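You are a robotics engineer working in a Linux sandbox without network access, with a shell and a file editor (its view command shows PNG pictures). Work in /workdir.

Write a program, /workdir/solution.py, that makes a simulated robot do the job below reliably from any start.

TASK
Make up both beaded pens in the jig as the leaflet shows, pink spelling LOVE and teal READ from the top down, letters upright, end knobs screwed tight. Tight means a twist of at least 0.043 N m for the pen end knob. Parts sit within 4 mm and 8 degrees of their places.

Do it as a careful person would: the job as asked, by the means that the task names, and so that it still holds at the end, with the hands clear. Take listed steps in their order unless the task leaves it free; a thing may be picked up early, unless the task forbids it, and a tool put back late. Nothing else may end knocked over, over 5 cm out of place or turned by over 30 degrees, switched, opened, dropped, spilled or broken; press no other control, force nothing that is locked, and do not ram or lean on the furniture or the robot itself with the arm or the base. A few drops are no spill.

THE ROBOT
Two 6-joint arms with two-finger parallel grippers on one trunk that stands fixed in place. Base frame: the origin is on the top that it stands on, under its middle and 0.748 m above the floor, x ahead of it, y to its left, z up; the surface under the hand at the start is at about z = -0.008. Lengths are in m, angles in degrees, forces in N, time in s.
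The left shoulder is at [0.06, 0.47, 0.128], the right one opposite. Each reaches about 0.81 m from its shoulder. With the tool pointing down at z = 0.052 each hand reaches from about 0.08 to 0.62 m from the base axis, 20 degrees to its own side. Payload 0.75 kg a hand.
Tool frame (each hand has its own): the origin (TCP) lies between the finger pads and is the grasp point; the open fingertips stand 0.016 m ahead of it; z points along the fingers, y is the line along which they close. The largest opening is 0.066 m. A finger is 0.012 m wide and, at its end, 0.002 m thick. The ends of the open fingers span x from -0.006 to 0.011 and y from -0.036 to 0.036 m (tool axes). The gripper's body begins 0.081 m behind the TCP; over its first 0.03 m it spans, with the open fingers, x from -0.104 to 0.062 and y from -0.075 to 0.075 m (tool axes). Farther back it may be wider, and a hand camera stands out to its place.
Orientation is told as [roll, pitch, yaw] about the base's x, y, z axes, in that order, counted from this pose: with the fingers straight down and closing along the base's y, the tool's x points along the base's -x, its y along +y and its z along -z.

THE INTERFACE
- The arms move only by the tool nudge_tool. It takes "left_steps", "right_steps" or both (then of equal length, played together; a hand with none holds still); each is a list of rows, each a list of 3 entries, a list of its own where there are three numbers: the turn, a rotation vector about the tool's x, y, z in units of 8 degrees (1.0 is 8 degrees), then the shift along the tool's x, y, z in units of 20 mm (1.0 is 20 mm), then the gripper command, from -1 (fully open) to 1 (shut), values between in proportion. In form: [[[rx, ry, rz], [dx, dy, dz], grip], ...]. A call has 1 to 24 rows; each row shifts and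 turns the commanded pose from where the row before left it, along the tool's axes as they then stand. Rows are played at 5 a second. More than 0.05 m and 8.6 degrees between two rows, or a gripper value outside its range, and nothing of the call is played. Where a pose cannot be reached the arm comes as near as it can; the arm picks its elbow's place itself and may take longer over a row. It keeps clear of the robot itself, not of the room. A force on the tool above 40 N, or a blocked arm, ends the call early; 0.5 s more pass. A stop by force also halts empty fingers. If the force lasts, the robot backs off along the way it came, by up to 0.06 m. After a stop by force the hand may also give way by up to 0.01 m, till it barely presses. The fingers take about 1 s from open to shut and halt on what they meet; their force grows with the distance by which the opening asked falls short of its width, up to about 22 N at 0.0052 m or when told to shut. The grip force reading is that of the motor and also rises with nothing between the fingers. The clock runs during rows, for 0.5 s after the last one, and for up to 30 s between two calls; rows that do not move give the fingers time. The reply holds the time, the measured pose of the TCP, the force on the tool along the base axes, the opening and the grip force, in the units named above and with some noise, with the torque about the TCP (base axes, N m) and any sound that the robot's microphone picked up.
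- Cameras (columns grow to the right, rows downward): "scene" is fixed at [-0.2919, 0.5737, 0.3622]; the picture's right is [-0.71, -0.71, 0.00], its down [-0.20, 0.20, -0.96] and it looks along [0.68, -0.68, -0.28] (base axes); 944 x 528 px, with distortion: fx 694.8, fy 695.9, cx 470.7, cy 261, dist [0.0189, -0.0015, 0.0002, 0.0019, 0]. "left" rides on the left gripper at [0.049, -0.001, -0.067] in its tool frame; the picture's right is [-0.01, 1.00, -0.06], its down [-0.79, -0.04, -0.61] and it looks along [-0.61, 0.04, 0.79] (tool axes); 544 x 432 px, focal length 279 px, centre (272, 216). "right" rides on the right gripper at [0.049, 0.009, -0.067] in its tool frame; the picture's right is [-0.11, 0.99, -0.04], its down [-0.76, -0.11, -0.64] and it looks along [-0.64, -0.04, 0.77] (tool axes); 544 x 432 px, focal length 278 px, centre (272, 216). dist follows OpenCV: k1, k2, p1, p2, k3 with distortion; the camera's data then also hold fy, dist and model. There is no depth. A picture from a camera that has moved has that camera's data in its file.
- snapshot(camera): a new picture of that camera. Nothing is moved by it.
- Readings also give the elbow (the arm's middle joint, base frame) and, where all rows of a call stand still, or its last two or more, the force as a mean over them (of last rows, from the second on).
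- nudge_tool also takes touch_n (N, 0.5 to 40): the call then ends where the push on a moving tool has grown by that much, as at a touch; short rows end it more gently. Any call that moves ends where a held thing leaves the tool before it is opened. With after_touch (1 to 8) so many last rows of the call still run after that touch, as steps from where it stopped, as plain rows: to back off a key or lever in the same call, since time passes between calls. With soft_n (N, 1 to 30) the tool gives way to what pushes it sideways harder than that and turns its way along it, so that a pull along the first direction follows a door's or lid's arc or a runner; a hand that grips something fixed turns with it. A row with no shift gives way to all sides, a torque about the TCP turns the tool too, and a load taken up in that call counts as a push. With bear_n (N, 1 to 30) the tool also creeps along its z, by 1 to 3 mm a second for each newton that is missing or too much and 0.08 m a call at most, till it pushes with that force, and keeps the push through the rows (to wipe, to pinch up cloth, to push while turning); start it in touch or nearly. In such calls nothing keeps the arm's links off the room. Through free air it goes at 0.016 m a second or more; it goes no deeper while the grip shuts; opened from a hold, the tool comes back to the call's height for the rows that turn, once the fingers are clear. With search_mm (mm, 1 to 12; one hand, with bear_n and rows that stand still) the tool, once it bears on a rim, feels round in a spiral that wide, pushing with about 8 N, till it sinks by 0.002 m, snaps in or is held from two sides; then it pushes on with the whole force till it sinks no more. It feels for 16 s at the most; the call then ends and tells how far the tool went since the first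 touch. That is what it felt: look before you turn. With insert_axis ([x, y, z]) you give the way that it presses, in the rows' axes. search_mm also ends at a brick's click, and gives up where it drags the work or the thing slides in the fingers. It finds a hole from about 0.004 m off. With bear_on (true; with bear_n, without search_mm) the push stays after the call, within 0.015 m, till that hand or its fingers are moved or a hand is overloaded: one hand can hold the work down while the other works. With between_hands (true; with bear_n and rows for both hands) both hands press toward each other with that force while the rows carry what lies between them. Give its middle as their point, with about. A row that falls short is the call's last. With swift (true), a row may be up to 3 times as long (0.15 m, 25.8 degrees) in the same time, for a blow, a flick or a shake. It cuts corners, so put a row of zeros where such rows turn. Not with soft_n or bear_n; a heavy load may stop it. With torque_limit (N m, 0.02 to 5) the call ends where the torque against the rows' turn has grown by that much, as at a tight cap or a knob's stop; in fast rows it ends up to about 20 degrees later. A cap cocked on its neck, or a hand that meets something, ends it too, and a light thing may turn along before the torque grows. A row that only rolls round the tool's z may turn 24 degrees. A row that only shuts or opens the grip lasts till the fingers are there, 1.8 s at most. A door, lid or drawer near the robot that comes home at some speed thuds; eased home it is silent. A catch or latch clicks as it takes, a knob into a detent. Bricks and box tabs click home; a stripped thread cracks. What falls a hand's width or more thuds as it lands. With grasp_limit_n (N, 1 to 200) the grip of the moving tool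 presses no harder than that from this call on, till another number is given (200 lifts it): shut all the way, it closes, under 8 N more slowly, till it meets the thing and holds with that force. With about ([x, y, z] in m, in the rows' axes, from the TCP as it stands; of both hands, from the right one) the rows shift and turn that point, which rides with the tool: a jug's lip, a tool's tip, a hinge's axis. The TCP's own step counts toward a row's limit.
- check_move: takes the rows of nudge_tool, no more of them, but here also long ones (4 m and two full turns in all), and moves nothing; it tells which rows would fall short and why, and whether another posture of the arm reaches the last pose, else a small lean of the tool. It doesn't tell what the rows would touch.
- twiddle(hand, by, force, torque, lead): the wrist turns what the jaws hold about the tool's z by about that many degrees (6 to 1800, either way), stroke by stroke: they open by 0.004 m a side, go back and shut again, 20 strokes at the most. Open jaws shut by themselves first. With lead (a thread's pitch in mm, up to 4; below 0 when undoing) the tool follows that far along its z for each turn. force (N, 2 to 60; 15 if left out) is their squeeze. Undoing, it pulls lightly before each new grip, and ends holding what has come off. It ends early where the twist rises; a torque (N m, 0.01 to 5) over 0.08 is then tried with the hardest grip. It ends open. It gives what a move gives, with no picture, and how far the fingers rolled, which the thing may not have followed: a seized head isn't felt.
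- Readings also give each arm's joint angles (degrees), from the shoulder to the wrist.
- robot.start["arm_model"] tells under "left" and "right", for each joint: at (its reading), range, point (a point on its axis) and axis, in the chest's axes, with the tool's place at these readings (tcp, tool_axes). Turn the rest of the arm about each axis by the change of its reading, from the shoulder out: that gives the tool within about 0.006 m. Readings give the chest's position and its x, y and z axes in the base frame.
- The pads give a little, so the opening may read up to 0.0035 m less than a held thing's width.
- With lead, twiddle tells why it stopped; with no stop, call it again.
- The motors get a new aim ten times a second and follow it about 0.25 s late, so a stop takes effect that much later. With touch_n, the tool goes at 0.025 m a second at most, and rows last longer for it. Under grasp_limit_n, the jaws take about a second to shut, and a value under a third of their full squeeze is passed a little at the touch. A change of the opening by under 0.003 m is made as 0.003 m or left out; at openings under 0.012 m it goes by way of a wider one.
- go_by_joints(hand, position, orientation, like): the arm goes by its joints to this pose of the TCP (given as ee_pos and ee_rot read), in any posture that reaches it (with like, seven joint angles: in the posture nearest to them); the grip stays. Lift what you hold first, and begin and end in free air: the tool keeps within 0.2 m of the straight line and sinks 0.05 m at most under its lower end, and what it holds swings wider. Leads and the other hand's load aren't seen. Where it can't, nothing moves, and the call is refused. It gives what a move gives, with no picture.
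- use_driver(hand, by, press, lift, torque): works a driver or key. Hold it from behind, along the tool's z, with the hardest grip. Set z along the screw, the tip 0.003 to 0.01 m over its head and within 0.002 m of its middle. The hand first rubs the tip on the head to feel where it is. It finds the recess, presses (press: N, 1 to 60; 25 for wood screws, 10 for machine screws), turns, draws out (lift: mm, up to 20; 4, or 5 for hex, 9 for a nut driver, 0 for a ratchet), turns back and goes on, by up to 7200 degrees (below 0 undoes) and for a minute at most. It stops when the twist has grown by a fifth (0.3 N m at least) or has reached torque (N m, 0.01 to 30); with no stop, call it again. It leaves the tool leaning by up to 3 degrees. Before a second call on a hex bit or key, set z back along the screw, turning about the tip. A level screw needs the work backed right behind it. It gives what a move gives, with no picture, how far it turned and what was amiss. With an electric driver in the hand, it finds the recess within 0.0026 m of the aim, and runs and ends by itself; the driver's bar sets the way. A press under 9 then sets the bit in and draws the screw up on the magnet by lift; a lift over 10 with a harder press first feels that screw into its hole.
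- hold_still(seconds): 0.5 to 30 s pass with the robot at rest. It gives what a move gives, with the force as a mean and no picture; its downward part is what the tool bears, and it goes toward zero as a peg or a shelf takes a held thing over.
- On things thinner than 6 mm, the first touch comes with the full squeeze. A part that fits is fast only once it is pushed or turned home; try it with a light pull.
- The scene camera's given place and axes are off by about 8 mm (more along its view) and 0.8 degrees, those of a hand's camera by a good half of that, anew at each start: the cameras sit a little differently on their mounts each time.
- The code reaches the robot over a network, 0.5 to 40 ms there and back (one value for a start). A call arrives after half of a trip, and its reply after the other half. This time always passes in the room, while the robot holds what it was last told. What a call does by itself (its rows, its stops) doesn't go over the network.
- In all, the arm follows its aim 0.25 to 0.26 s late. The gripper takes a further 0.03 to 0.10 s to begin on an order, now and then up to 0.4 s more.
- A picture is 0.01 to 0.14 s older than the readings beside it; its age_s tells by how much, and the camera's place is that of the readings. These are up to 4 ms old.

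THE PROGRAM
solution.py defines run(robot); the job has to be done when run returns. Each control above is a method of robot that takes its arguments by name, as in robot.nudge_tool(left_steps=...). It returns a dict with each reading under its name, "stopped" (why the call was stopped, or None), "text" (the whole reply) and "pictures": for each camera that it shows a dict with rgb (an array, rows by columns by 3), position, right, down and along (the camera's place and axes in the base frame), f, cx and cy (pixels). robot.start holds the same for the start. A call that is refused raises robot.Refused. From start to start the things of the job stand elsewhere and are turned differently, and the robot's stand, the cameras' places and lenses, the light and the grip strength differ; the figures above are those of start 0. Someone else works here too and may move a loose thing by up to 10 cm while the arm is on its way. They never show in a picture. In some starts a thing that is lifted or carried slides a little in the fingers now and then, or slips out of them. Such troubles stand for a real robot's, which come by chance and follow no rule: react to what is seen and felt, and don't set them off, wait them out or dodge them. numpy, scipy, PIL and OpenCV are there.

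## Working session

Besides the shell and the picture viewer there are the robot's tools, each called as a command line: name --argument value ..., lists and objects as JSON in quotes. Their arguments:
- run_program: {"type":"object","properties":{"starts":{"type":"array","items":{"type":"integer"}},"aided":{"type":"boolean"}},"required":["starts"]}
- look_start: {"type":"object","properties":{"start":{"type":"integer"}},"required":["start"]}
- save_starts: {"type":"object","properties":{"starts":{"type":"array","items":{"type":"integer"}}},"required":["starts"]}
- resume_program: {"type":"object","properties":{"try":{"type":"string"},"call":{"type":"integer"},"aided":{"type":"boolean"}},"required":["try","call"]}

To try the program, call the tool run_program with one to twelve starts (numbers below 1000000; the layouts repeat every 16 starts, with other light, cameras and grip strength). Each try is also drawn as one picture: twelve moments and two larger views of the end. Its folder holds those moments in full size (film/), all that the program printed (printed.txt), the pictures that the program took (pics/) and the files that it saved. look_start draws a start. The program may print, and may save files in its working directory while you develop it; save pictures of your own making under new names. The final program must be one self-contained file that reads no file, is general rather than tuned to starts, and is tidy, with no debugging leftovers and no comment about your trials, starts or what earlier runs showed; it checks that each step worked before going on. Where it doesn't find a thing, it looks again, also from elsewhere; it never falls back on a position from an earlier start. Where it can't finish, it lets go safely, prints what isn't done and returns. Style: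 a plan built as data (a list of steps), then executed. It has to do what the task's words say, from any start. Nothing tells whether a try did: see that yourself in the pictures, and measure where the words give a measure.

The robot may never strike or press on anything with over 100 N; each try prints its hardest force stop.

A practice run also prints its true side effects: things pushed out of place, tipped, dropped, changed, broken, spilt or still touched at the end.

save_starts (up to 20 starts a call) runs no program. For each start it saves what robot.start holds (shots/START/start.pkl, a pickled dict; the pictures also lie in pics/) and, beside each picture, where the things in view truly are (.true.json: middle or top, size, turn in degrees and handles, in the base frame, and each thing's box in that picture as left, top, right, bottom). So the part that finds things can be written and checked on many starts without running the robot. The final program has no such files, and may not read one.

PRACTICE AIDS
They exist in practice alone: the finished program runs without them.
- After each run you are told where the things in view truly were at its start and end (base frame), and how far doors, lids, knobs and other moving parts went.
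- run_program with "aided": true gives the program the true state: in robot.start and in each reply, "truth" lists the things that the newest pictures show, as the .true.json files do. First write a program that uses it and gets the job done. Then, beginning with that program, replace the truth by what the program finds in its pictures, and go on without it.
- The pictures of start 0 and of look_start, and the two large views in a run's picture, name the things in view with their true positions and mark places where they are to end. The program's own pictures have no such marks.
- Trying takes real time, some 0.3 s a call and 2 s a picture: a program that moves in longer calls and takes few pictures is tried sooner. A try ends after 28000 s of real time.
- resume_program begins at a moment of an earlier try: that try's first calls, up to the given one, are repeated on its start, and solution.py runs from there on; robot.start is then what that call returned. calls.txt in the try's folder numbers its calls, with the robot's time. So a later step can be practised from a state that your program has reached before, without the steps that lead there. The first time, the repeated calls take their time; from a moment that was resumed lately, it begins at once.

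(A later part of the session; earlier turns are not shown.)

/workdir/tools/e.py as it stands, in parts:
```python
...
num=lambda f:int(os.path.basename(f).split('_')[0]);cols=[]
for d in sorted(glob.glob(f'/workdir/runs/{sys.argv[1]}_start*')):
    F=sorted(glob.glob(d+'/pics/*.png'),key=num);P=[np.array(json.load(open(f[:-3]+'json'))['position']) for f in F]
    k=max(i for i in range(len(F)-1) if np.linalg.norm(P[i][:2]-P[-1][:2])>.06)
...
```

run_program --starts '[132,133,134,135,136,137,138,139]'

```text
start 132: the program ran to its end; ended at 2160 s after 1599 calls; force stops 0; side effects: none; picture: runs/043_start132/film.png
truly, at the start (base frame, m): pink pen barrel middle [0.281, 0.126, 0.01], turned 83.0 degrees; white letter bead middle [0.433, -0.151, 0.001], turned -36.0 degrees; purple letter bead middle [0.462, -0.226, 0.001], turned -148.0 degrees; orange letter bead middle [0.424, -0.198, 0.001], turned -47.0 degrees; red letter bead middle [0.457, -0.09, 0.001], turned -52.0 degrees; teal pen barrel middle [0.325, 0.117, 0.011], turned -98.0 degrees; green letter bead middle [0.408, -0.288, 0.001], turned 65.0 degrees; yellow letter bead middle [0.278, -0.012, 0.001], turned 68.0 degrees; white letter bead middle [0.471, -0.128, 0.001], turned -130.0 degrees; blue letter bead middle [0.302, -0.092, 0.001], turned -114.0 degrees; pen end knob middle [0.42, -0.116, 0.002], turned -136.0 degrees; pen end knob middle [0.527, 0.114, 0.002], turned 34.0 degrees; pen rest middle [0.305, 0.126, 0.001], turned -97.0 degrees; leaflet middle [0.61, -0.166, 0.121], turned -97.0 degrees; flower type block middle [0.362, 0.283, 0.005], turned -48.0 degrees; letter i type block middle [0.296, 0.347, 0.006], turned -125.0 degrees
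truly, at the end (base frame, m): pink pen barrel middle [0.36, -0.089, 0.081], turned -99.0 degrees; white letter bead middle [0.359, -0.089, 0.098], turned 172.0 degrees; purple letter bead middle [0.36, -0.09, 0.113], turned 171.0 degrees; orange letter bead middle [0.359, -0.09, 0.127], turned -7.0 degrees; red letter bead middle [0.359, -0.089, 0.142], turned -8.0 degrees; teal pen barrel middle [0.352, -0.169, 0.081], turned -36.0 degrees; green letter bead middle [0.353, -0.17, 0.098], turned 83.0 degrees; yellow letter bead middle [0.353, -0.169, 0.113], turned 80.0 degrees; white letter bead middle [0.353, -0.17, 0.127], turned -98.0 degrees; blue letter bead middle [0.353, -0.169, 0.142], turned -7.0 degrees; pen end knob middle [0.359, -0.09, 0.157], turned -84.0 degrees; pen end knob middle [0.353, -0.169, 0.157], turned -62.0 degrees; letter x type block middle [0.312, 0.474, 0.005], turned -128.0 degrees; letter l type block middle [0.285, 0.416, 0.006], turned -133.0 degrees; letter i type block middle [0.371, 0.457, 0.006], turned -62.0 degrees; letter s type block middle [0.357, 0.403, 0.005], turned -51.0 degrees

start 133: the program ran to its end; ended at 1966 s after 1517 calls; force stops 0; side effects: none; picture: runs/043_start133/film.png
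truly, at the start (base frame, m): pink pen barrel middle [0.361, 0.118, 0.017], turned 86.0 degrees; white letter bead middle [0.113, -0.248, 0.005], turned -61.0 degrees; purple letter bead middle [0.367, -0.246, 0.005], turned 57.0 degrees; orange letter bead middle [0.423, -0.177, 0.005], turned 6.0 degrees; red letter bead middle [0.345, -0.346, 0.005], turned -6.0 degrees; teal pen barrel middle [0.412, 0.119, 0.017], turned 86.0 degrees; green letter bead middle [0.172, -0.158, 0.005], turned 35.0 degrees; yellow letter bead middle [0.276, -0.418, 0.005], turned -106.0 degrees; white letter bead middle [0.291, -0.11, 0.005], turned 36.0 degrees; blue letter bead middle [0.219, -0.025, 0.005], turned 100.0 degrees; pen end knob middle [0.258, -0.166, 0.006], turned -108.0 degrees; pen end knob middle [0.213, 0.089, 0.006], turned -140.0 degrees; pen rest middle [0.388, 0.143, 0.006], turned -89.0 degrees; leaflet middle [0.581, -0.234, 0.137], turned -100.0 degrees; flower type block middle [0.306, 0.327, 0.009], turned -53.0 degrees; letter b type block middle [0.373, 0.334, 0.009], turned -68.0 degrees
truly, at the end (base frame, m): pink pen barrel middle [0.358, -0.074, 0.091], turned -30.0 degrees; purple letter bead middle [0.358, -0.074, 0.124], turned -90.0 degrees; orange letter bead middle [0.359, -0.074, 0.139], turned 90.0 degrees; red letter bead middle [0.359, -0.074, 0.154], turned 0.0 degrees; white letter bead middle [0.358, -0.074, 0.109], turned 91.0 degrees; pen end knob middle [0.36, -0.159, 0.171], turned -157.0 degrees; pen end knob middle [0.358, -0.074, 0.171], turned 140.0 degrees; flower type block middle [0.306, 0.327, 0.009], turned -53.0 degrees; letter b type block middle [0.373, 0.334, 0.009], turned -68.0 degrees

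start 134: the program ran to its end; ended at 2256 s after 1661 calls; force stops 0; side effects: none; picture: runs/043_start134/film.png
truly, at the start (base frame, m): pink pen barrel middle [0.141, 0.126, 0.018], turned -52.0 degrees; white letter bead middle [0.227, -0.018, 0.007], turned 79.0 degrees; purple letter bead middle [0.254, 0.024, 0.007], turned 49.0 degrees; orange letter bead middle [0.422, 0.073, 0.007], turned -79.0 degrees; red letter bead middle [0.282, -0.234, 0.007], turned -93.0 degrees; teal pen barrel middle [0.183, 0.15, 0.018], turned -52.0 degrees; green letter bead middle [0.313, -0.153, 0.007], turned -66.0 degrees; yellow letter bead middle [0.365, -0.236, 0.007], turned 163.0 degrees; white letter bead middle [0.409, -0.217, 0.007], turned 40.0 degrees; blue letter bead middle [0.184, 0.027, 0.007], turned 49.0 degrees; pen end knob middle [0.27, 0.14, 0.008], turned -104.0 degrees; pen end knob middle [0.493, 0.25, 0.008], turned 157.0 degrees; pen rest middle [0.153, 0.153, 0.007], turned -60.0 degrees; leaflet middle [0.592, -0.055, 0.135], turned -87.0 degrees; flower type block middle [0.281, 0.448, 0.011], turned -126.0 degrees; letter b type block middle [0.34, 0.466, 0.011], turned -81.0 degrees
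truly, at the end (base frame, m): pink pen barrel middle [0.343, 0.059, 0.096], turned 31.0 degrees; white letter bead middle [0.343, 0.058, 0.115], turned 89.0 degrees; purple letter bead middle [0.343, 0.058, 0.131], turned -1.0 degrees; orange letter bead middle [0.343, 0.058, 0.147], turned 179.0 degrees; red letter bead middle [0.344, 0.058, 0.163], turned -91.0 degrees; teal pen barrel middle [0.344, -0.03, 0.096], turned -31.0 degrees; green letter bead middle [0.344, -0.03, 0.115], turned -90.0 degrees; yellow letter bead middle [0.344, -0.03, 0.131], turned 89.0 degrees; white letter bead middle [0.344, -0.03, 0.147], turned 178.0 degrees; blue letter bead middle [0.344, -0.031, 0.163], turned -1.0 degrees; pen end knob middle [0.344, 0.058, 0.18], turned -160.0 degrees; pen end knob middle [0.344, -0.031, 0.18], turned 68.0 degrees; letter l type block middle [0.209, 0.527, 0.011], turned -75.0 degrees; letter i type block middle [0.218, 0.475, 0.01], turned -55.0 degrees; letter s type block middle [0.271, 0.538, 0.01], turned -49.0 degrees; letter x type block middle [0.205, 0.589, 0.011], turned -132.0 degrees
thread the red L bead (pink pen): the red L bead is no longer where it was

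start 135: the program ran to its end; ended at 2302 s after 1716 calls; force stops 0; side effects: none; picture: runs/043_start135/film.png
truly, at the start (base frame, m): pink pen barrel middle [0.326, 0.183, 0.01], turned 46.0 degrees; white letter bead middle [0.26, 0.07, -0.001], turned 19.0 degrees; purple letter bead middle [0.288, -0.309, -0.001], turned -47.0 degrees; orange letter bead middle [0.251, -0.066, -0.001], turned -14.0 degrees; red letter bead middle [0.356, -0.125, -0.001], turned -40.0 degrees; teal pen barrel middle [0.373, 0.197, 0.01], turned 10.0 degrees; green letter bead middle [0.473, 0.045, -0.001], turned 36.0 degrees; yellow letter bead middle [0.268, -0.176, -0.001], turned -89.0 degrees; white letter bead middle [0.45, -0.133, -0.001], turned -21.0 degrees; blue letter bead middle [0.445, -0.198, -0.001], turned -77.0 degrees; pen end knob middle [0.21, -0.037, 0.0], turned -137.0 degrees; pen end knob middle [0.208, 0.286, 0.0], turned -37.0 degrees; pen rest middle [0.344, 0.205, -0.001], turned -76.0 degrees; leaflet middle [0.612, 0.088, 0.132], turned -82.0 degrees; flower type block middle [0.245, 0.415, 0.003], turned -77.0 degrees; letter i type block middle [0.184, 0.46, 0.002], turned -41.0 degrees
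truly, at the end (base frame, m): pink pen barrel middle [0.345, 0.062, 0.081], turned -85.0 degrees; white letter bead middle [0.345, 0.061, 0.098], turned 3.0 degrees; purple letter bead middle [0.344, 0.062, 0.113], turned -177.0 degrees; orange letter bead middle [0.344, 0.061, 0.128], turned -87.0 degrees; red letter bead middle [0.344, 0.062, 0.142], turned -87.0 degrees; teal pen barrel middle [0.354, -0.02, 0.081], turned -28.0 degrees; green letter bead middle [0.354, -0.02, 0.098], turned 94.0 degrees; yellow letter bead middle [0.354, -0.02, 0.113], turned 3.0 degrees; white letter bead middle [0.354, -0.02, 0.128], turned 94.0 degrees; blue letter bead middle [0.354, -0.02, 0.142], turned 3.0 degrees; pen end knob middle [0.355, -0.02, 0.158], turned 156.0 degrees; pen end knob middle [0.344, 0.062, 0.158], turned -9.0 degrees; letter s type block middle [0.254, 0.541, 0.003], turned -127.0 degrees; letter l type block middle [0.188, 0.542, 0.003], turned -103.0 degrees; letter i type block middle [0.184, 0.46, 0.002], turned -41.0 degrees; flower type block middle [0.245, 0.415, 0.003], turned -77.0 degrees

start 136: the program ran to its end; ended at 2425 s after 1779 calls; force stops 0; side effects: none; picture: runs/043_start136/film.png
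truly, at the start (base frame, m): pink pen barrel middle [0.167, 0.235, 0.01], turned 87.0 degrees; white letter bead middle [0.243, -0.017, 0.0], turned 114.0 degrees; purple letter bead middle [0.335, -0.242, 0.0], turned -143.0 degrees; orange letter bead middle [0.351, -0.329, 0.0], turned 90.0 degrees; red letter bead middle [0.53, -0.158, 0.0], turned 93.0 degrees; teal pen barrel middle [0.214, 0.246, 0.01], turned 84.0 degrees; green letter bead middle [0.204, 0.035, 0.0], turned -140.0 degrees; yellow letter bead middle [0.449, 0.096, 0.0], turned 48.0 degrees; white letter bead middle [0.434, -0.064, 0.0], turned 167.0 degrees; blue letter bead middle [0.454, -0.169, 0.0], turned -165.0 degrees; pen end knob middle [0.447, 0.032, 0.001], turned -163.0 degrees; pen end knob middle [0.386, 0.326, 0.001], turned -83.0 degrees; leaflet middle [0.584, 0.175, 0.115], turned -84.0 degrees; pen rest middle [0.187, 0.262, 0.0], turned -77.0 degrees; flower type block middle [0.268, 0.457, 0.004], turned -135.0 degrees
truly, at the end (base frame, m): pink pen barrel middle [0.344, 0.09, 0.089], turned 36.0 degrees; white letter bead middle [0.344, 0.09, 0.107], turned 94.0 degrees; purple letter bead middle [0.344, 0.09, 0.123], turned 4.0 degrees; orange letter bead middle [0.344, 0.09, 0.139], turned -85.0 degrees; red letter bead middle [0.344, 0.09, 0.155], turned -175.0 degrees; teal pen barrel middle [0.354, 0.002, 0.089], turned -26.0 degrees; green letter bead middle [0.354, 0.002, 0.107], turned -175.0 degrees; yellow letter bead middle [0.354, 0.002, 0.123], turned 4.0 degrees; blue letter bead middle [0.355, 0.002, 0.155], turned -175.0 degrees; pen end knob middle [0.354, 0.001, 0.172], turned 134.0 degrees; pen end knob middle [0.344, 0.089, 0.172], turned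 3.0 degrees; letter s type block middle [0.225, 0.558, 0.004], turned -75.0 degrees; letter i type block middle [0.177, 0.501, 0.003], turned -127.0 degrees; flower type block middle [0.268, 0.457, 0.004], turned -135.0 degrees; letter l type block middle [0.166, 0.554, 0.003], turned -63.0 degrees; letter b type block middle [0.314, 0.5, 0.004], turned -67.0 degrees

start 137: the program ran to its end; ended at 2346 s after 1744 calls; force stops 0; side effects: none; picture: runs/043_start137/film.png
truly, at the start (base frame, m): pink pen barrel middle [0.138, 0.139, 0.012], turned 96.0 degrees; white letter bead middle [0.369, -0.241, 0.002], turned 147.0 degrees; purple letter bead middle [0.316, 0.112, 0.002], turned -164.0 degrees; orange letter bead middle [0.487, -0.283, 0.002], turned -51.0 degrees; red letter bead middle [0.412, 0.111, 0.002], turned -78.0 degrees; teal pen barrel middle [0.184, 0.152, 0.012], turned 96.0 degrees; green letter bead middle [0.373, -0.363, 0.002], turned -6.0 degrees; white letter bead middle [0.254, -0.03, 0.002], turned 176.0 degrees; blue letter bead middle [0.426, -0.239, 0.002], turned -45.0 degrees; pen end knob middle [0.326, 0.211, 0.003], turned -77.0 degrees; pen end knob middle [0.374, 0.074, 0.003], turned 24.0 degrees; pen rest middle [0.156, 0.163, 0.001], turned -75.0 degrees; leaflet middle [0.619, 0.036, 0.136], turned -92.0 degrees
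truly, at the end (base frame, m): pink pen barrel middle [0.351, 0.001, 0.091], turned -93.0 degrees; white letter bead middle [0.346, -0.088, 0.141], turned -95.0 degrees; purple letter bead middle [0.351, 0.002, 0.125], turned 85.0 degrees; orange letter bead middle [0.351, 0.002, 0.141], turned -5.0 degrees; red letter bead middle [0.351, 0.002, 0.157], turned -94.0 degrees; teal pen barrel middle [0.345, -0.087, 0.091], turned -35.0 degrees; green letter bead middle [0.345, -0.087, 0.11], turned 175.0 degrees; yellow letter bead middle [0.345, -0.087, 0.125], turned -95.0 degrees; white letter bead middle [0.351, 0.002, 0.11], turned 84.0 degrees; blue letter bead middle [0.345, -0.088, 0.157], turned 85.0 degrees; pen end knob middle [0.345, -0.087, 0.175], turned -112.0 degrees; pen end knob middle [0.351, 0.002, 0.175], turned 82.0 degrees
seat the pink barrel (pink pen): it does not go into its socket
thread the white E bead (teal pen): stopped in row 6 (right hand): the held thing left the tool; the commanded pose is now the measured one

start 138: the program ran to its end; ended at 2215 s after 1565 calls; force stops 0; side effects: none; picture: runs/043_start138/film.png
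truly, at the start (base frame, m): pink pen barrel middle [0.15, -0.043, 0.01], turned 103.0 degrees; white letter bead middle [0.193, -0.187, 0.0], turned -179.0 degrees; purple letter bead middle [0.273, -0.125, 0.0], turned 30.0 degrees; orange letter bead middle [0.201, -0.257, 0.0], turned -88.0 degrees; red letter bead middle [0.329, -0.299, 0.0], turned 61.0 degrees; teal pen barrel middle [0.195, -0.028, 0.01], turned 103.0 degrees; green letter bead middle [0.493, -0.329, 0.0], turned -106.0 degrees; yellow letter bead middle [0.36, -0.41, 0.0], turned -11.0 degrees; white letter bead middle [0.286, -0.214, 0.0], turned -168.0 degrees; blue letter bead middle [0.432, -0.079, 0.0], turned 75.0 degrees; pen end knob middle [0.496, -0.146, 0.001], turned -110.0 degrees; leaflet middle [0.555, 0.557, 0.116], turned -83.0 degrees; letter r type block middle [0.392, 0.395, 0.005], turned -133.0 degrees; letter e type block middle [0.387, 0.338, 0.004], turned -98.0 degrees; type chase middle [0.235, 0.571, 0.002], turned -69.0 degrees; leaflet middle [0.639, -0.232, 0.116], turned -86.0 degrees
truly, at the end (base frame, m): pen end knob middle [0.362, -0.16, 0.155], turned 49.0 degrees; type chase middle [0.235, 0.571, 0.002], turned -69.0 degrees; spacing bar middle [0.206, 0.725, 0.001], turned -86.0 degrees; spacing bar middle [0.16, 0.72, 0.001], turned -82.0 degrees; spacing bar middle [0.252, 0.73, 0.001], turned -83.0 degrees; side stick middle [0.298, 0.734, 0.002], turned 6.0 degrees; leaflet middle [0.555, 0.557, 0.116], turned -83.0 degrees
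thread the green D bead (teal pen): stopped in row 4 (right hand): the held thing left the tool; the commanded pose is now the measured one

start 139: the program ran to its end; ended at 2684 s after 1987 calls; force stops 0; side effects: none; picture: runs/043_start139/film.png
truly, at the start (base frame, m): pink pen barrel middle [0.358, 0.234, 0.011], turned -168.0 degrees; white letter bead middle [0.413, 0.028, 0.0], turned -67.0 degrees; purple letter bead middle [0.399, -0.076, 0.0], turned 27.0 degrees; orange letter bead middle [0.386, -0.004, 0.0], turned -20.0 degrees; red letter bead middle [0.336, -0.252, 0.0], turned 61.0 degrees; teal pen barrel middle [0.406, 0.251, 0.011], turned 151.0 degrees; green letter bead middle [0.25, 0.084, 0.0], turned -129.0 degrees; yellow letter bead middle [0.394, 0.099, 0.0], turned 117.0 degrees; white letter bead middle [0.311, 0.098, 0.0], turned 59.0 degrees; blue letter bead middle [0.351, -0.319, 0.0], turned 56.0 degrees; pen end knob middle [0.442, 0.009, 0.001], turned -62.0 degrees; pen rest middle [0.379, 0.258, 0.001], turned -69.0 degrees; leaflet middle [0.59, 0.016, 0.128], turned -90.0 degrees; flower type block middle [0.278, 0.433, 0.005], turned -119.0 degrees; letter b type block middle [0.34, 0.476, 0.006], turned -76.0 degrees
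truly, at the end (base frame, m): pink pen barrel middle [0.342, 0.051, 0.078], turned -88.0 degrees; white letter bead middle [0.347, -0.025, 0.122], turned 1.0 degrees; purple letter bead middle [0.342, 0.051, 0.108], turned 0.0 degrees; orange letter bead middle [0.342, 0.052, 0.122], turned -89.0 degrees; red letter bead middle [0.342, 0.052, 0.136], turned -180.0 degrees; teal pen barrel middle [0.346, -0.026, 0.078], turned 31.0 degrees; green letter bead middle [0.346, -0.026, 0.095], turned -88.0 degrees; yellow letter bead middle [0.346, -0.026, 0.108], turned 92.0 degrees; white letter bead middle [0.342, 0.051, 0.095], turned 90.0 degrees; blue letter bead middle [0.346, -0.026, 0.136], turned -179.0 degrees; pen end knob middle [0.347, -0.025, 0.152], turned 134.0 degrees; pen end knob middle [0.342, 0.051, 0.152], turned 155.0 degrees; pen rest middle [0.379, 0.258, 0.001], turned -69.0 degrees
seat the teal barrel (teal pen): it does not go into its socket
thread the purple V bead (pink pen): stopped in row 6 (left hand): the held thing left the tool; the commanded pose is now the measured one
```

run_program --starts '[140,141,142,143,144,145,146,147]'

```text
start 140: the program ran to its end; ended at 2189 s after 1653 calls; force stops 0; side effects: none; picture: runs/044_start140/film.png
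truly, at the start (base frame, m): pink pen barrel middle [0.227, 0.277, 0.017], turned 49.0 degrees; white letter bead middle [0.203, 0.047, 0.007], turned 150.0 degrees; purple letter bead middle [0.118, -0.073, 0.007], turned -110.0 degrees; orange letter bead middle [0.429, -0.182, 0.007], turned 172.0 degrees; red letter bead middle [0.412, -0.03, 0.007], turned -86.0 degrees; teal pen barrel middle [0.273, 0.282, 0.017], turned 112.0 degrees; green letter bead middle [0.482, -0.053, 0.007], turned 102.0 degrees; yellow letter bead middle [0.227, -0.159, 0.007], turned -133.0 degrees; white letter bead middle [0.343, 0.158, 0.007], turned 97.0 degrees; blue letter bead middle [0.252, 0.101, 0.007], turned -148.0 degrees; pen end knob middle [0.2, 0.142, 0.007], turned 168.0 degrees; pen end knob middle [0.358, 0.263, 0.007], turned 29.0 degrees; pen rest middle [0.251, 0.297, 0.007], turned -84.0 degrees; flower type block middle [0.304, 0.439, 0.011], turned -52.0 degrees; leaflet middle [0.615, 0.035, 0.126], turned -83.0 degrees; letter b type block middle [0.326, 0.511, 0.011], turned -46.0 degrees
truly, at the end (base frame, m): pink pen barrel middle [0.355, 0.077, 0.086], turned 29.0 degrees; white letter bead middle [0.361, -0.002, 0.132], turned -178.0 degrees; purple letter bead middle [0.354, 0.077, 0.118], turned -177.0 degrees; orange letter bead middle [0.354, 0.077, 0.132], turned -87.0 degrees; red letter bead middle [0.354, 0.077, 0.146], turned 3.0 degrees; teal pen barrel middle [0.361, -0.002, 0.086], turned -27.0 degrees; green letter bead middle [0.361, -0.002, 0.103], turned -178.0 degrees; yellow letter bead middle [0.361, -0.002, 0.118], turned -178.0 degrees; white letter bead middle [0.354, 0.077, 0.103], turned -177.0 degrees; blue letter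 bead middle [0.361, -0.002, 0.146], turned -87.0 degrees; pen end knob middle [0.354, 0.077, 0.162], turned -179.0 degrees; pen end knob middle [0.361, -0.002, 0.162], turned 107.0 degrees; letter i type block middle [0.191, 0.478, 0.01], turned -75.0 degrees; letter s type block middle [0.253, 0.564, 0.012], turned -29.0 degrees; letter l type block middle [0.198, 0.563, 0.011], turned -125.0 degrees; letter b type block middle [0.326, 0.511, 0.011], turned -46.0 degrees

start 141: the program ran to its end; ended at 2432 s after 1815 calls; force stops 0; side effects: none; picture: runs/044_start141/film.png
truly, at the start (base frame, m): pink pen barrel middle [0.201, 0.146, 0.012], turned 97.0 degrees; white letter bead middle [0.363, -0.142, 0.002], turned 60.0 degrees; purple letter bead middle [0.47, -0.171, 0.002], turned -62.0 degrees; orange letter bead middle [0.298, -0.247, 0.002], turned 147.0 degrees; red letter bead middle [0.418, -0.162, 0.002], turned -22.0 degrees; teal pen barrel middle [0.25, 0.153, 0.012], turned 97.0 degrees; green letter bead middle [0.432, -0.049, 0.002], turned -65.0 degrees; yellow letter bead middle [0.382, -0.207, 0.002], turned -74.0 degrees; white letter bead middle [0.178, 0.04, 0.002], turned 77.0 degrees; blue letter bead middle [0.112, -0.208, 0.002], turned 42.0 degrees; pen end knob middle [0.345, 0.15, 0.003], turned -44.0 degrees; pen end knob middle [0.369, 0.327, 0.003], turned -5.0 degrees; pen rest middle [0.22, 0.177, 0.002], turned -85.0 degrees; leaflet middle [0.614, -0.06, 0.127], turned -91.0 degrees; flower type block middle [0.279, 0.405, 0.006], turned -113.0 degrees; letter b type block middle [0.371, 0.426, 0.006], turned -79.0 degrees
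truly, at the end (base frame, m): pink pen barrel middle [0.352, 0.02, 0.086], turned -91.0 degrees; white letter bead middle [0.352, 0.021, 0.104], turned -89.0 degrees; purple letter bead middle [0.352, 0.021, 0.119], turned 1.0 degrees; orange letter bead middle [0.352, 0.021, 0.134], turned 91.0 degrees; red letter bead middle [0.352, 0.02, 0.149], turned -1.0 degrees; teal pen barrel middle [0.35, -0.063, 0.086], turned -31.0 degrees; green letter bead middle [0.35, -0.063, 0.104], turned 177.0 degrees; yellow letter bead middle [0.35, -0.063, 0.119], turned -93.0 degrees; white letter bead middle [0.35, -0.064, 0.134], turned 87.0 degrees; blue letter bead middle [0.35, -0.063, 0.149], turned -4.0 degrees; pen end knob middle [0.353, 0.02, 0.166], turned -17.0 degrees; pen end knob middle [0.35, -0.063, 0.166], turned 82.0 degrees; letter l type block middle [0.243, 0.517, 0.007], turned -117.0 degrees; letter i type block middle [0.229, 0.435, 0.005], turned -89.0 degrees; letter s type block middle [0.312, 0.512, 0.007], turned -84.0 degrees; letter x type block middle [0.244, 0.581, 0.006], turned -104.0 degrees

start 142: the program ran to its end; ended at 2277 s after 1649 calls; force stops 0; side effects: none; picture: runs/044_start142/film.png
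truly, at the start (base frame, m): pink pen barrel middle [0.297, 0.114, 0.01], turned -89.0 degrees; white letter bead middle [0.406, 0.003, -0.001], turned -30.0 degrees; purple letter bead middle [0.444, -0.337, -0.001], turned -44.0 degrees; orange letter bead middle [0.356, -0.014, -0.001], turned 26.0 degrees; red letter bead middle [0.333, -0.443, -0.001], turned -135.0 degrees; teal pen barrel middle [0.34, 0.101, 0.01], turned -87.0 degrees; green letter bead middle [0.213, -0.025, -0.001], turned 38.0 degrees; yellow letter bead middle [0.33, -0.331, -0.001], turned 127.0 degrees; white letter bead middle [0.306, -0.166, -0.001], turned 88.0 degrees; blue letter bead middle [0.411, -0.044, -0.001], turned -74.0 degrees; pen end knob middle [0.45, -0.037, -0.001], turned 44.0 degrees; pen end knob middle [0.422, 0.252, -0.001], turned 148.0 degrees; pen rest middle [0.323, 0.119, 0.0], turned -105.0 degrees; flower type block middle [0.254, 0.305, 0.003], turned -60.0 degrees; leaflet middle [0.608, -0.122, 0.134], turned -84.0 degrees; letter b type block middle [0.316, 0.351, 0.003], turned -68.0 degrees
truly, at the end (base frame, m): pink pen barrel middle [0.351, -0.064, 0.076], turned -22.0 degrees; white letter bead middle [0.351, -0.064, 0.093], turned -81.0 degrees; purple letter bead middle [0.351, -0.064, 0.107], turned 8.0 degrees; orange letter bead middle [0.352, -0.065, 0.121], turned 8.0 degrees; red letter bead middle [0.351, -0.064, 0.134], turned -86.0 degrees; blue letter bead middle [0.358, -0.142, 0.134], turned 94.0 degrees; pen end knob middle [0.358, -0.141, 0.15], turned -1.0 degrees; pen end knob middle [0.351, -0.064, 0.15], turned -44.0 degrees; letter i type block middle [0.203, 0.333, 0.004], turned -124.0 degrees; letter b type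 block middle [0.316, 0.351, 0.003], turned -68.0 degrees; flower type block middle [0.254, 0.305, 0.003], turned -60.0 degrees; leaflet middle [0.556, 0.647, 0.134], turned -85.0 degrees

start 143: the program ran to its end; ended at 2267 s after 1667 calls; force stops 0; side effects: none; picture: runs/044_start143/film.png
truly, at the start (base frame, m): pink pen barrel middle [0.221, 0.121, 0.018], turned -78.0 degrees; white letter bead middle [0.274, -0.041, 0.007], turned -161.0 degrees; purple letter bead middle [0.241, -0.181, 0.007], turned 100.0 degrees; orange letter bead middle [0.434, -0.305, 0.007], turned 73.0 degrees; red letter bead middle [0.364, -0.329, 0.007], turned 2.0 degrees; teal pen barrel middle [0.268, 0.12, 0.018], turned -78.0 degrees; green letter bead middle [0.156, -0.146, 0.007], turned -106.0 degrees; yellow letter bead middle [0.127, 0.073, 0.007], turned 168.0 degrees; white letter bead middle [0.467, -0.124, 0.007], turned 93.0 degrees; blue letter bead middle [0.321, -0.12, 0.007], turned 82.0 degrees; pen end knob middle [0.473, 0.204, 0.008], turned -73.0 degrees; pen end knob middle [0.404, 0.347, 0.008], turned -60.0 degrees; pen rest middle [0.245, 0.138, 0.007], turned -91.0 degrees; leaflet middle [0.606, -0.008, 0.131], turned -91.0 degrees
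truly, at the end (base frame, m): pink pen barrel middle [0.352, 0.026, 0.096], turned -89.0 degrees; white letter bead middle [0.352, 0.026, 0.115], turned 92.0 degrees; purple letter bead middle [0.352, 0.026, 0.131], turned 92.0 degrees; orange letter bead middle [0.353, 0.025, 0.147], turned -179.0 degrees; red letter bead middle [0.352, 0.025, 0.163], turned -179.0 degrees; teal pen barrel middle [0.354, -0.062, 0.096], turned -33.0 degrees; green letter bead middle [0.354, -0.061, 0.115], turned 0.0 degrees; yellow letter bead middle [0.354, -0.061, 0.131], turned 89.0 degrees; white letter bead middle [0.354, -0.061, 0.147], turned 179.0 degrees; blue letter bead middle [0.354, -0.061, 0.163], turned 90.0 degrees; pen end knob middle [0.354, -0.061, 0.181], turned 104.0 degrees; pen end knob middle [0.352, 0.025, 0.181], turned -178.0 degrees; letter l type block middle [0.224, 0.514, 0.011], turned -98.0 degrees; letter x type block middle [0.209, 0.569, 0.01], turned -90.0 degrees; letter s type block middle [0.298, 0.501, 0.01], turned -123.0 degrees; flower type block middle [0.294, 0.404, 0.01], turned -108.0 degrees

start 144: the program ran to its end; ended at 2263 s after 1697 calls; force stops 0; side effects: none; picture: runs/044_start144/film.png
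truly, at the start (base frame, m): pink pen barrel middle [0.219, 0.216, 0.009], turned 60.0 degrees; white letter bead middle [0.416, -0.089, -0.001], turned 51.0 degrees; purple letter bead middle [0.395, 0.001, -0.001], turned -97.0 degrees; orange letter bead middle [0.423, -0.21, -0.001], turned -150.0 degrees; red letter bead middle [0.253, 0.038, -0.001], turned 59.0 degrees; teal pen barrel middle [0.264, 0.192, 0.009], turned 60.0 degrees; green letter bead middle [0.319, -0.296, -0.001], turned -31.0 degrees; yellow letter bead middle [0.438, -0.115, -0.001], turned -24.0 degrees; white letter bead middle [0.353, -0.2, -0.001], turned 82.0 degrees; blue letter bead middle [0.264, -0.013, -0.001], turned 2.0 degrees; pen end knob middle [0.407, 0.035, 0.0], turned -68.0 degrees; pen end knob middle [0.398, 0.183, 0.0], turned -37.0 degrees; pen rest middle [0.251, 0.221, -0.001], turned -119.0 degrees; leaflet middle [0.589, 0.005, 0.122], turned -93.0 degrees; flower type block middle [0.286, 0.389, 0.003], turned -103.0 degrees; letter b type block middle [0.359, 0.414, 0.004], turned -97.0 degrees
truly, at the end (base frame, m): pink pen barrel middle [0.35, 0.001, 0.08], turned -29.0 degrees; white letter bead middle [0.353, -0.08, 0.126], turned 180.0 degrees; purple letter bead middle [0.35, 0.0, 0.112], turned -90.0 degrees; orange letter bead middle [0.349, 0.0, 0.126], turned 0.0 degrees; red letter bead middle [0.35, 0.001, 0.141], turned 89.0 degrees; teal pen barrel middle [0.352, -0.08, 0.08], turned -30.0 degrees; green letter bead middle [0.352, -0.08, 0.097], turned 91.0 degrees; yellow letter bead middle [0.353, -0.08, 0.112], turned 179.0 degrees; white letter bead middle [0.35, 0.001, 0.097], turned 91.0 degrees; blue letter bead middle [0.353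, -0.08, 0.141], turned 89.0 degrees; pen end knob middle [0.353, -0.08, 0.157], turned -158.0 degrees; pen end knob middle [0.35, 0.001, 0.157], turned -156.0 degrees; letter l type block middle [0.213, 0.482, 0.003], turned -83.0 degrees; letter x type block middle [0.21, 0.539, 0.003], turned -41.0 degrees; letter s type block middle [0.281, 0.471, 0.004], turned -63.0 degrees; letter i type block middle [0.282, 0.561, 0.004], turned -100.0 degrees

start 145: the program ran to its end; ended at 1891 s after 1437 calls; force stops 0; side effects: none; picture: runs/044_start145/film.png
truly, at the start (base frame, m): pink pen barrel middle [0.288, -0.1, 0.015], turned -68.0 degrees; white letter bead middle [0.243, -0.509, 0.005], turned 44.0 degrees; purple letter bead middle [0.298, -0.205, 0.005], turned 1.0 degrees; orange letter bead middle [0.276, -0.361, 0.005], turned -5.0 degrees; red letter bead middle [0.281, -0.405, 0.005], turned -97.0 degrees; teal pen barrel middle [0.336, -0.082, 0.015], turned -68.0 degrees; green letter bead middle [0.372, -0.232, 0.005], turned 122.0 degrees; yellow letter bead middle [0.234, -0.446, 0.005], turned 175.0 degrees; white letter bead middle [0.459, -0.326, 0.005], turned -61.0 degrees; blue letter bead middle [0.208, -0.325, 0.005], turned -102.0 degrees; pen end knob middle [0.44, -0.464, 0.006], turned -42.0 degrees; pen end knob middle [0.428, -0.193, 0.006], turned 107.0 degrees; leaflet middle [0.563, 0.397, 0.126], turned -86.0 degrees; side stick middle [0.31, 0.586, 0.007], turned 4.0 degrees; type chase middle [0.251, 0.41, 0.006], turned -142.0 degrees; spacing bar middle [0.264, 0.584, 0.005], turned -85.0 degrees
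truly, at the end (base frame, m): pink pen barrel middle [0.341, -0.305, 0.092], turned -29.0 degrees; white letter bead middle [0.342, -0.305, 0.11], turned -178.0 degrees; purple letter bead middle [0.341, -0.305, 0.126], turned 1.0 degrees; orange letter bead middle [0.342, -0.305, 0.141], turned 1.0 degrees; red letter bead middle [0.341, -0.305, 0.157], turned -179.0 degrees; teal pen barrel middle [0.346, -0.392, 0.092], turned 93.0 degrees; green letter bead middle [0.347, -0.391, 0.11], turned -178.0 degrees; yellow letter bead middle [0.347, -0.391, 0.126], turned -88.0 degrees; white letter bead middle [0.347, -0.391, 0.141], turned -88.0 degrees; blue letter bead middle [0.347, -0.391, 0.157], turned 93.0 degrees; pen end knob middle [0.342, -0.306, 0.174], turned -156.0 degrees; pen end knob middle [0.346, -0.391, 0.174], turned -65.0 degrees; spacing bar middle [0.218, 0.581, 0.005], turned -88.0 degrees; spacing bar middle [0.264, 0.584, 0.005], turned -85.0 degrees; spacing bar middle [0.172, 0.578, 0.005], turned -84.0 degrees; type chase middle [0.251, 0.41, 0.006], turned -142.0 degrees

start 146: the program ran to its end; ended at 2063 s after 1542 calls; force stops 0; side effects: none; picture: runs/044_start146/film.png
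truly, at the start (base frame, m): pink pen barrel middle [0.239, 0.155, 0.016], turned -71.0 degrees; white letter bead middle [0.233, -0.02, 0.005], turned -25.0 degrees; purple letter bead middle [0.355, 0.077, 0.005], turned -45.0 degrees; orange letter bead middle [0.309, -0.203, 0.005], turned -48.0 degrees; red letter bead middle [0.225, 0.035, 0.005], turned 146.0 degrees; teal pen barrel middle [0.288, 0.167, 0.016], turned -71.0 degrees; green letter bead middle [0.178, -0.296, 0.005], turned -179.0 degrees; yellow letter bead middle [0.47, -0.057, 0.005], turned 92.0 degrees; white letter bead middle [0.221, -0.255, 0.005], turned 143.0 degrees; blue letter bead middle [0.448, -0.306, 0.005], turned 155.0 degrees; pen end knob middle [0.453, 0.069, 0.006], turned -109.0 degrees; pen end knob middle [0.461, 0.177, 0.006], turned -59.0 degrees; heart type block middle [0.391, 0.464, 0.008], turned -47.0 degrees; letter i type block middle [0.337, 0.519, 0.009], turned -85.0 degrees; letter s type block middle [0.324, 0.444, 0.009], turned -77.0 degrees; letter e type block middle [0.468, 0.424, 0.008], turned -50.0 degrees
truly, at the end (base frame, m): pink pen barrel middle [0.361, -0.04, 0.092], turned -93.0 degrees; white letter bead middle [0.361, -0.04, 0.11], turned -6.0 degrees; purple letter bead middle [0.361, -0.04, 0.125], turned -5.0 degrees; orange letter bead middle [0.361, -0.04, 0.141], turned 172.0 degrees; red letter bead middle [0.361, -0.04, 0.156], turned 175.0 degrees; teal pen barrel middle [0.356, -0.126, 0.092], turned -33.0 degrees; green letter bead middle [0.356, -0.127, 0.11], turned 86.0 degrees; yellow letter bead middle [0.355, -0.127, 0.125], turned 177.0 degrees; white letter bead middle [0.356, -0.127, 0.141], turned -93.0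 degrees; blue letter bead middle [0.356, -0.127, 0.156], turned -90.0 degrees; pen end knob middle [0.361, -0.04, 0.174], turned -163.0 degrees; pen end knob middle [0.356, -0.127, 0.174], turned -174.0 degrees; flower type block middle [0.313, 0.345, 0.008], turned -103.0 degrees; letter b type block middle [0.388, 0.371, 0.008], turned -141.0 degrees; pen rest middle [0.259, 0.178, 0.005], turned -76.0 degrees

start 147: the program ran to its end; ended at 2286 s after 1725 calls; force stops 0; side effects: none; picture: runs/044_start147/film.png
truly, at the start (base frame, m): pink pen barrel middle [0.251, 0.244, 0.012], turned 82.0 degrees; white letter bead middle [0.322, -0.133, 0.001], turned -158.0 degrees; purple letter bead middle [0.361, 0.133, 0.001], turned -132.0 degrees; orange letter bead middle [0.422, -0.179, 0.001], turned 169.0 degrees; red letter bead middle [0.446, -0.059, 0.001], turned 126.0 degrees; teal pen barrel middle [0.296, 0.222, 0.012], turned 67.0 degrees; green letter bead middle [0.37, -0.159, 0.001], turned 126.0 degrees; yellow letter bead middle [0.522, -0.216, 0.001], turned 26.0 degrees; white letter bead middle [0.4, -0.079, 0.001], turned 18.0 degrees; blue letter bead middle [0.305, 0.123, 0.001], turned -104.0 degrees; pen end knob middle [0.407, 0.107, 0.002], turned -91.0 degrees; pen end knob middle [0.068, 0.193, 0.002], turned -32.0 degrees; pen rest middle [0.284, 0.253, 0.001], turned -110.0 degrees; leaflet middle [0.594, 0.099, 0.126], turned -84.0 degrees; flower type block middle [0.256, 0.438, 0.005], turned -100.0 degrees; letter b type block middle [0.312, 0.47, 0.005], turned -101.0 degrees
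truly, at the end (base frame, m): pink pen barrel middle [0.339, 0.05, 0.085], turned -24.0 degrees; white letter bead middle [0.339, 0.049, 0.103], turned 90.0 degrees; purple letter bead middle [0.34, 0.05, 0.118], turned -180.0 degrees; orange letter bead middle [0.34, 0.05, 0.133], turned -87.0 degrees; red letter bead middle [0.34, 0.05, 0.148], turned 93.0 degrees; teal pen barrel middle [0.348, -0.034, 0.085], turned -24.0 degrees; green letter bead middle [0.348, -0.033, 0.103], turned -91.0 degrees; yellow letter bead middle [0.348, -0.034, 0.118], turned 86.0 degrees; white letter bead middle [0.348, -0.033, 0.133], turned 4.0 degrees; blue letter bead middle [0.348, -0.033, 0.148], turned -87.0 degrees; pen end knob middle [0.339, 0.049, 0.164], turned 45.0 degrees; pen end knob middle [0.348, -0.033, 0.164], turned -136.0 degrees; letter s type block middle [0.245, 0.52, 0.006], turned -41.0 degrees; letter l type block middle [0.177, 0.511, 0.006], turned -95.0 degrees; letter i type block middle [0.224, 0.576, 0.006], turned -37.0 degrees; letter i type block middle [0.187, 0.446, 0.006], turned -94.0 degrees
```

```bash
cd /workdir && ls runs/043_start138 runs/043_start138/film && ls runs/043_start138/pics | sort -n | tail -5 && cat runs/043_start138/pics/$(ls runs/043_start138/pics | sort -n | grep json | tail -1)
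```

```text
runs/043_start138:
calls.txt
film
film.png
pics
printed.txt
solution.py

runs/043_start138/film:
00_0s.png
01_55s.png
02_108s.png
03_197s.png
04_313s.png
05_487s.png
06_789s.png
07_972s.png
08_1199s.png
09_1475s.png
10_1819s.png
11_2215s.png
1628_right.png
1630_right.json
1630_right.png
1632_right.json
1632_right.png
{"position": [0.3151, -0.36, 0.2417], "right": [-0.8735, 0.4862, -0.0224], "down": [0.1174, 0.255, 0.9598], "along": [0.4723, 0.8359, -0.2798], "f": 277.6, "cx": 272.0, "cy": 216.0, "age_s": 0.043}
```

View /workdir/runs/043_start138/film.png

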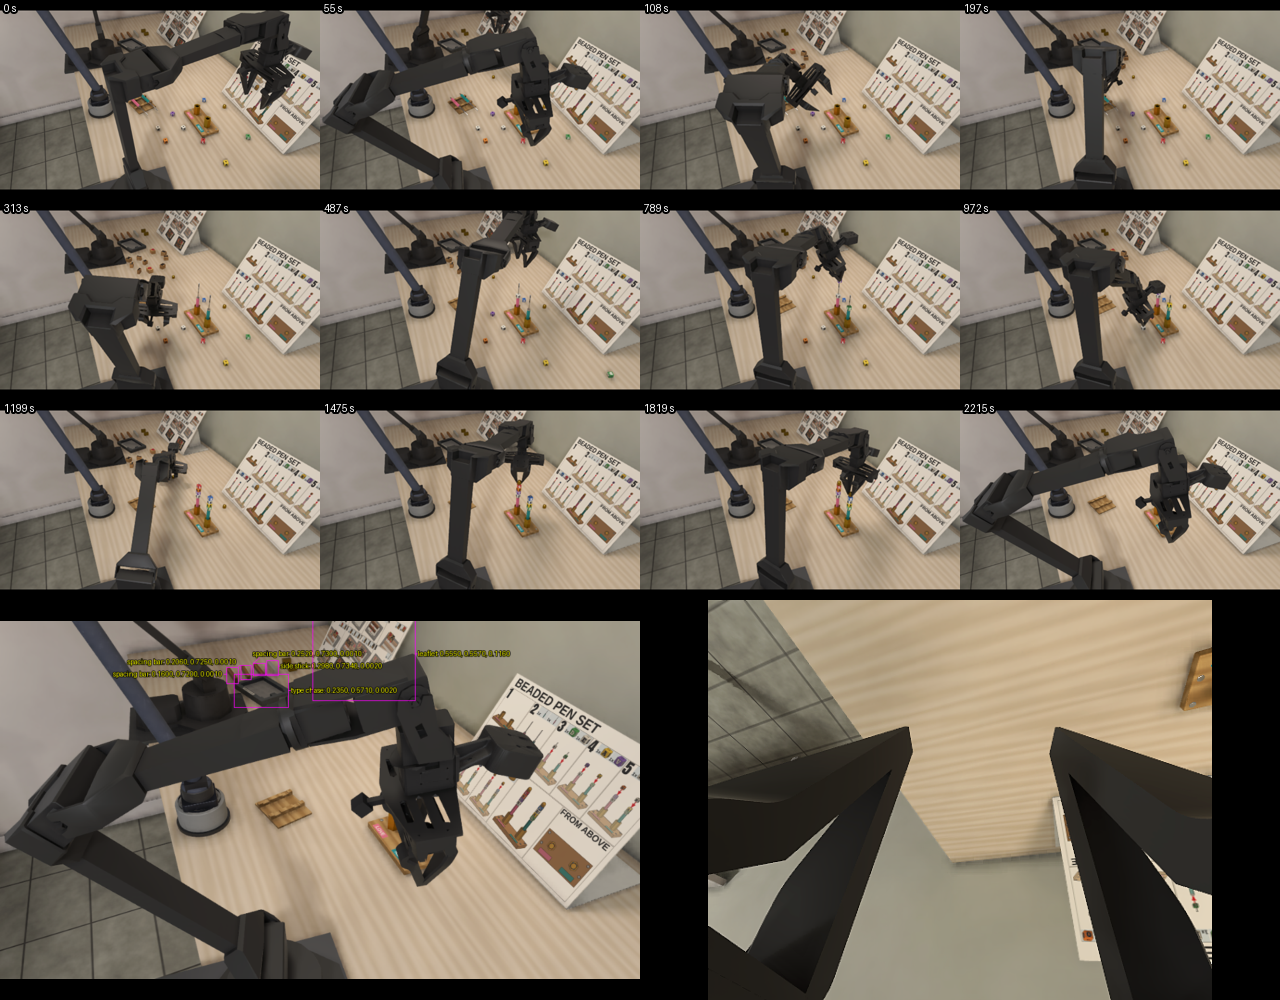

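```bash
cd /workdir && md5sum solution.py runs/043_start132/solution.py runs/044_start147/solution.py && cat > tools/e2.py <<'E'
# usage: e2.py run out -> for each start the finished pink and teal pen, from the last views aimed at each
import sys,glob,os,cv2,json,numpy as np
num=lambda f:int(os.path.basename(f).split('_')[0]);cols=[]
def crop(f): return cv2.imread(f)[::-1,::-1][265:425,235:315]
def share(im,h):
    hsv=cv2.cvtColor(np.float32(im[40:,20:60])/255,cv2.COLOR_BGR2HSV)
    return ((abs((hsv[...,0]-h+180)%360-180)<22)&(hsv[...,1]>.3)).sum()
for d in sorted(glob.glob(f'/workdir/runs/{sys.argv[1]}_start*')):
    F=sorted(glob.glob(d+'/pics/*.png'),key=num)
    pink=next((f for f in F[:-40:-1] if share(crop(f),355)>150 and share(crop(f),219)<60),F[-4])
    im=np.vstack([cv2.resize(crop(f),None,fx=2.6,fy=2.6,interpolation=cv2.INTER_CUBIC) for f in (pink,F[-1])])
    im=np.uint8(255*(im/255)**.75);cv2.putText(im,d[-3:],(3,16),0,.55,(255,0,0),2);cols.append(im)
cv2.imwrite(sys.argv[2],np.hstack(cols))
E
python tools/e2.py 043 v/a.png; python tools/e2.py 044 v/b.png; for d in runs/04[34]_start*; do echo "== ${d: -3}: $(grep -v '^truly' $d/printed.txt | cut -c1-130 | tr '\n' '|')"; done
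```

```text
04805f6ecb92f146ddd81457bdf9bb87  solution.py
04805f6ecb92f146ddd81457bdf9bb87  runs/043_start132/solution.py
04805f6ecb92f146ddd81457bdf9bb87  runs/044_start147/solution.py
== 132: 
== 133: 
== 134: thread the red L bead (pink pen): the red L bead is no longer where it was|
== 135: 
== 136: 
== 137: seat the pink barrel (pink pen): it does not go into its socket|thread the white E bead (teal pen): stopped in row 6 (right hand): the held thing left the tool; the commanded pose is now the mea|
== 138: thread the green D bead (teal pen): stopped in row 4 (right hand): the held thing left the tool; the commanded pose is now the mea|
== 139: seat the teal barrel (teal pen): it does not go into its socket|thread the purple V bead (pink pen): stopped in row 6 (left hand): the held thing left the tool; the commanded pose is now the mea|
== 140: 
== 141: 
== 142: 
== 143: 
== 144: 
== 145: 
== 146: 
== 147: 
```

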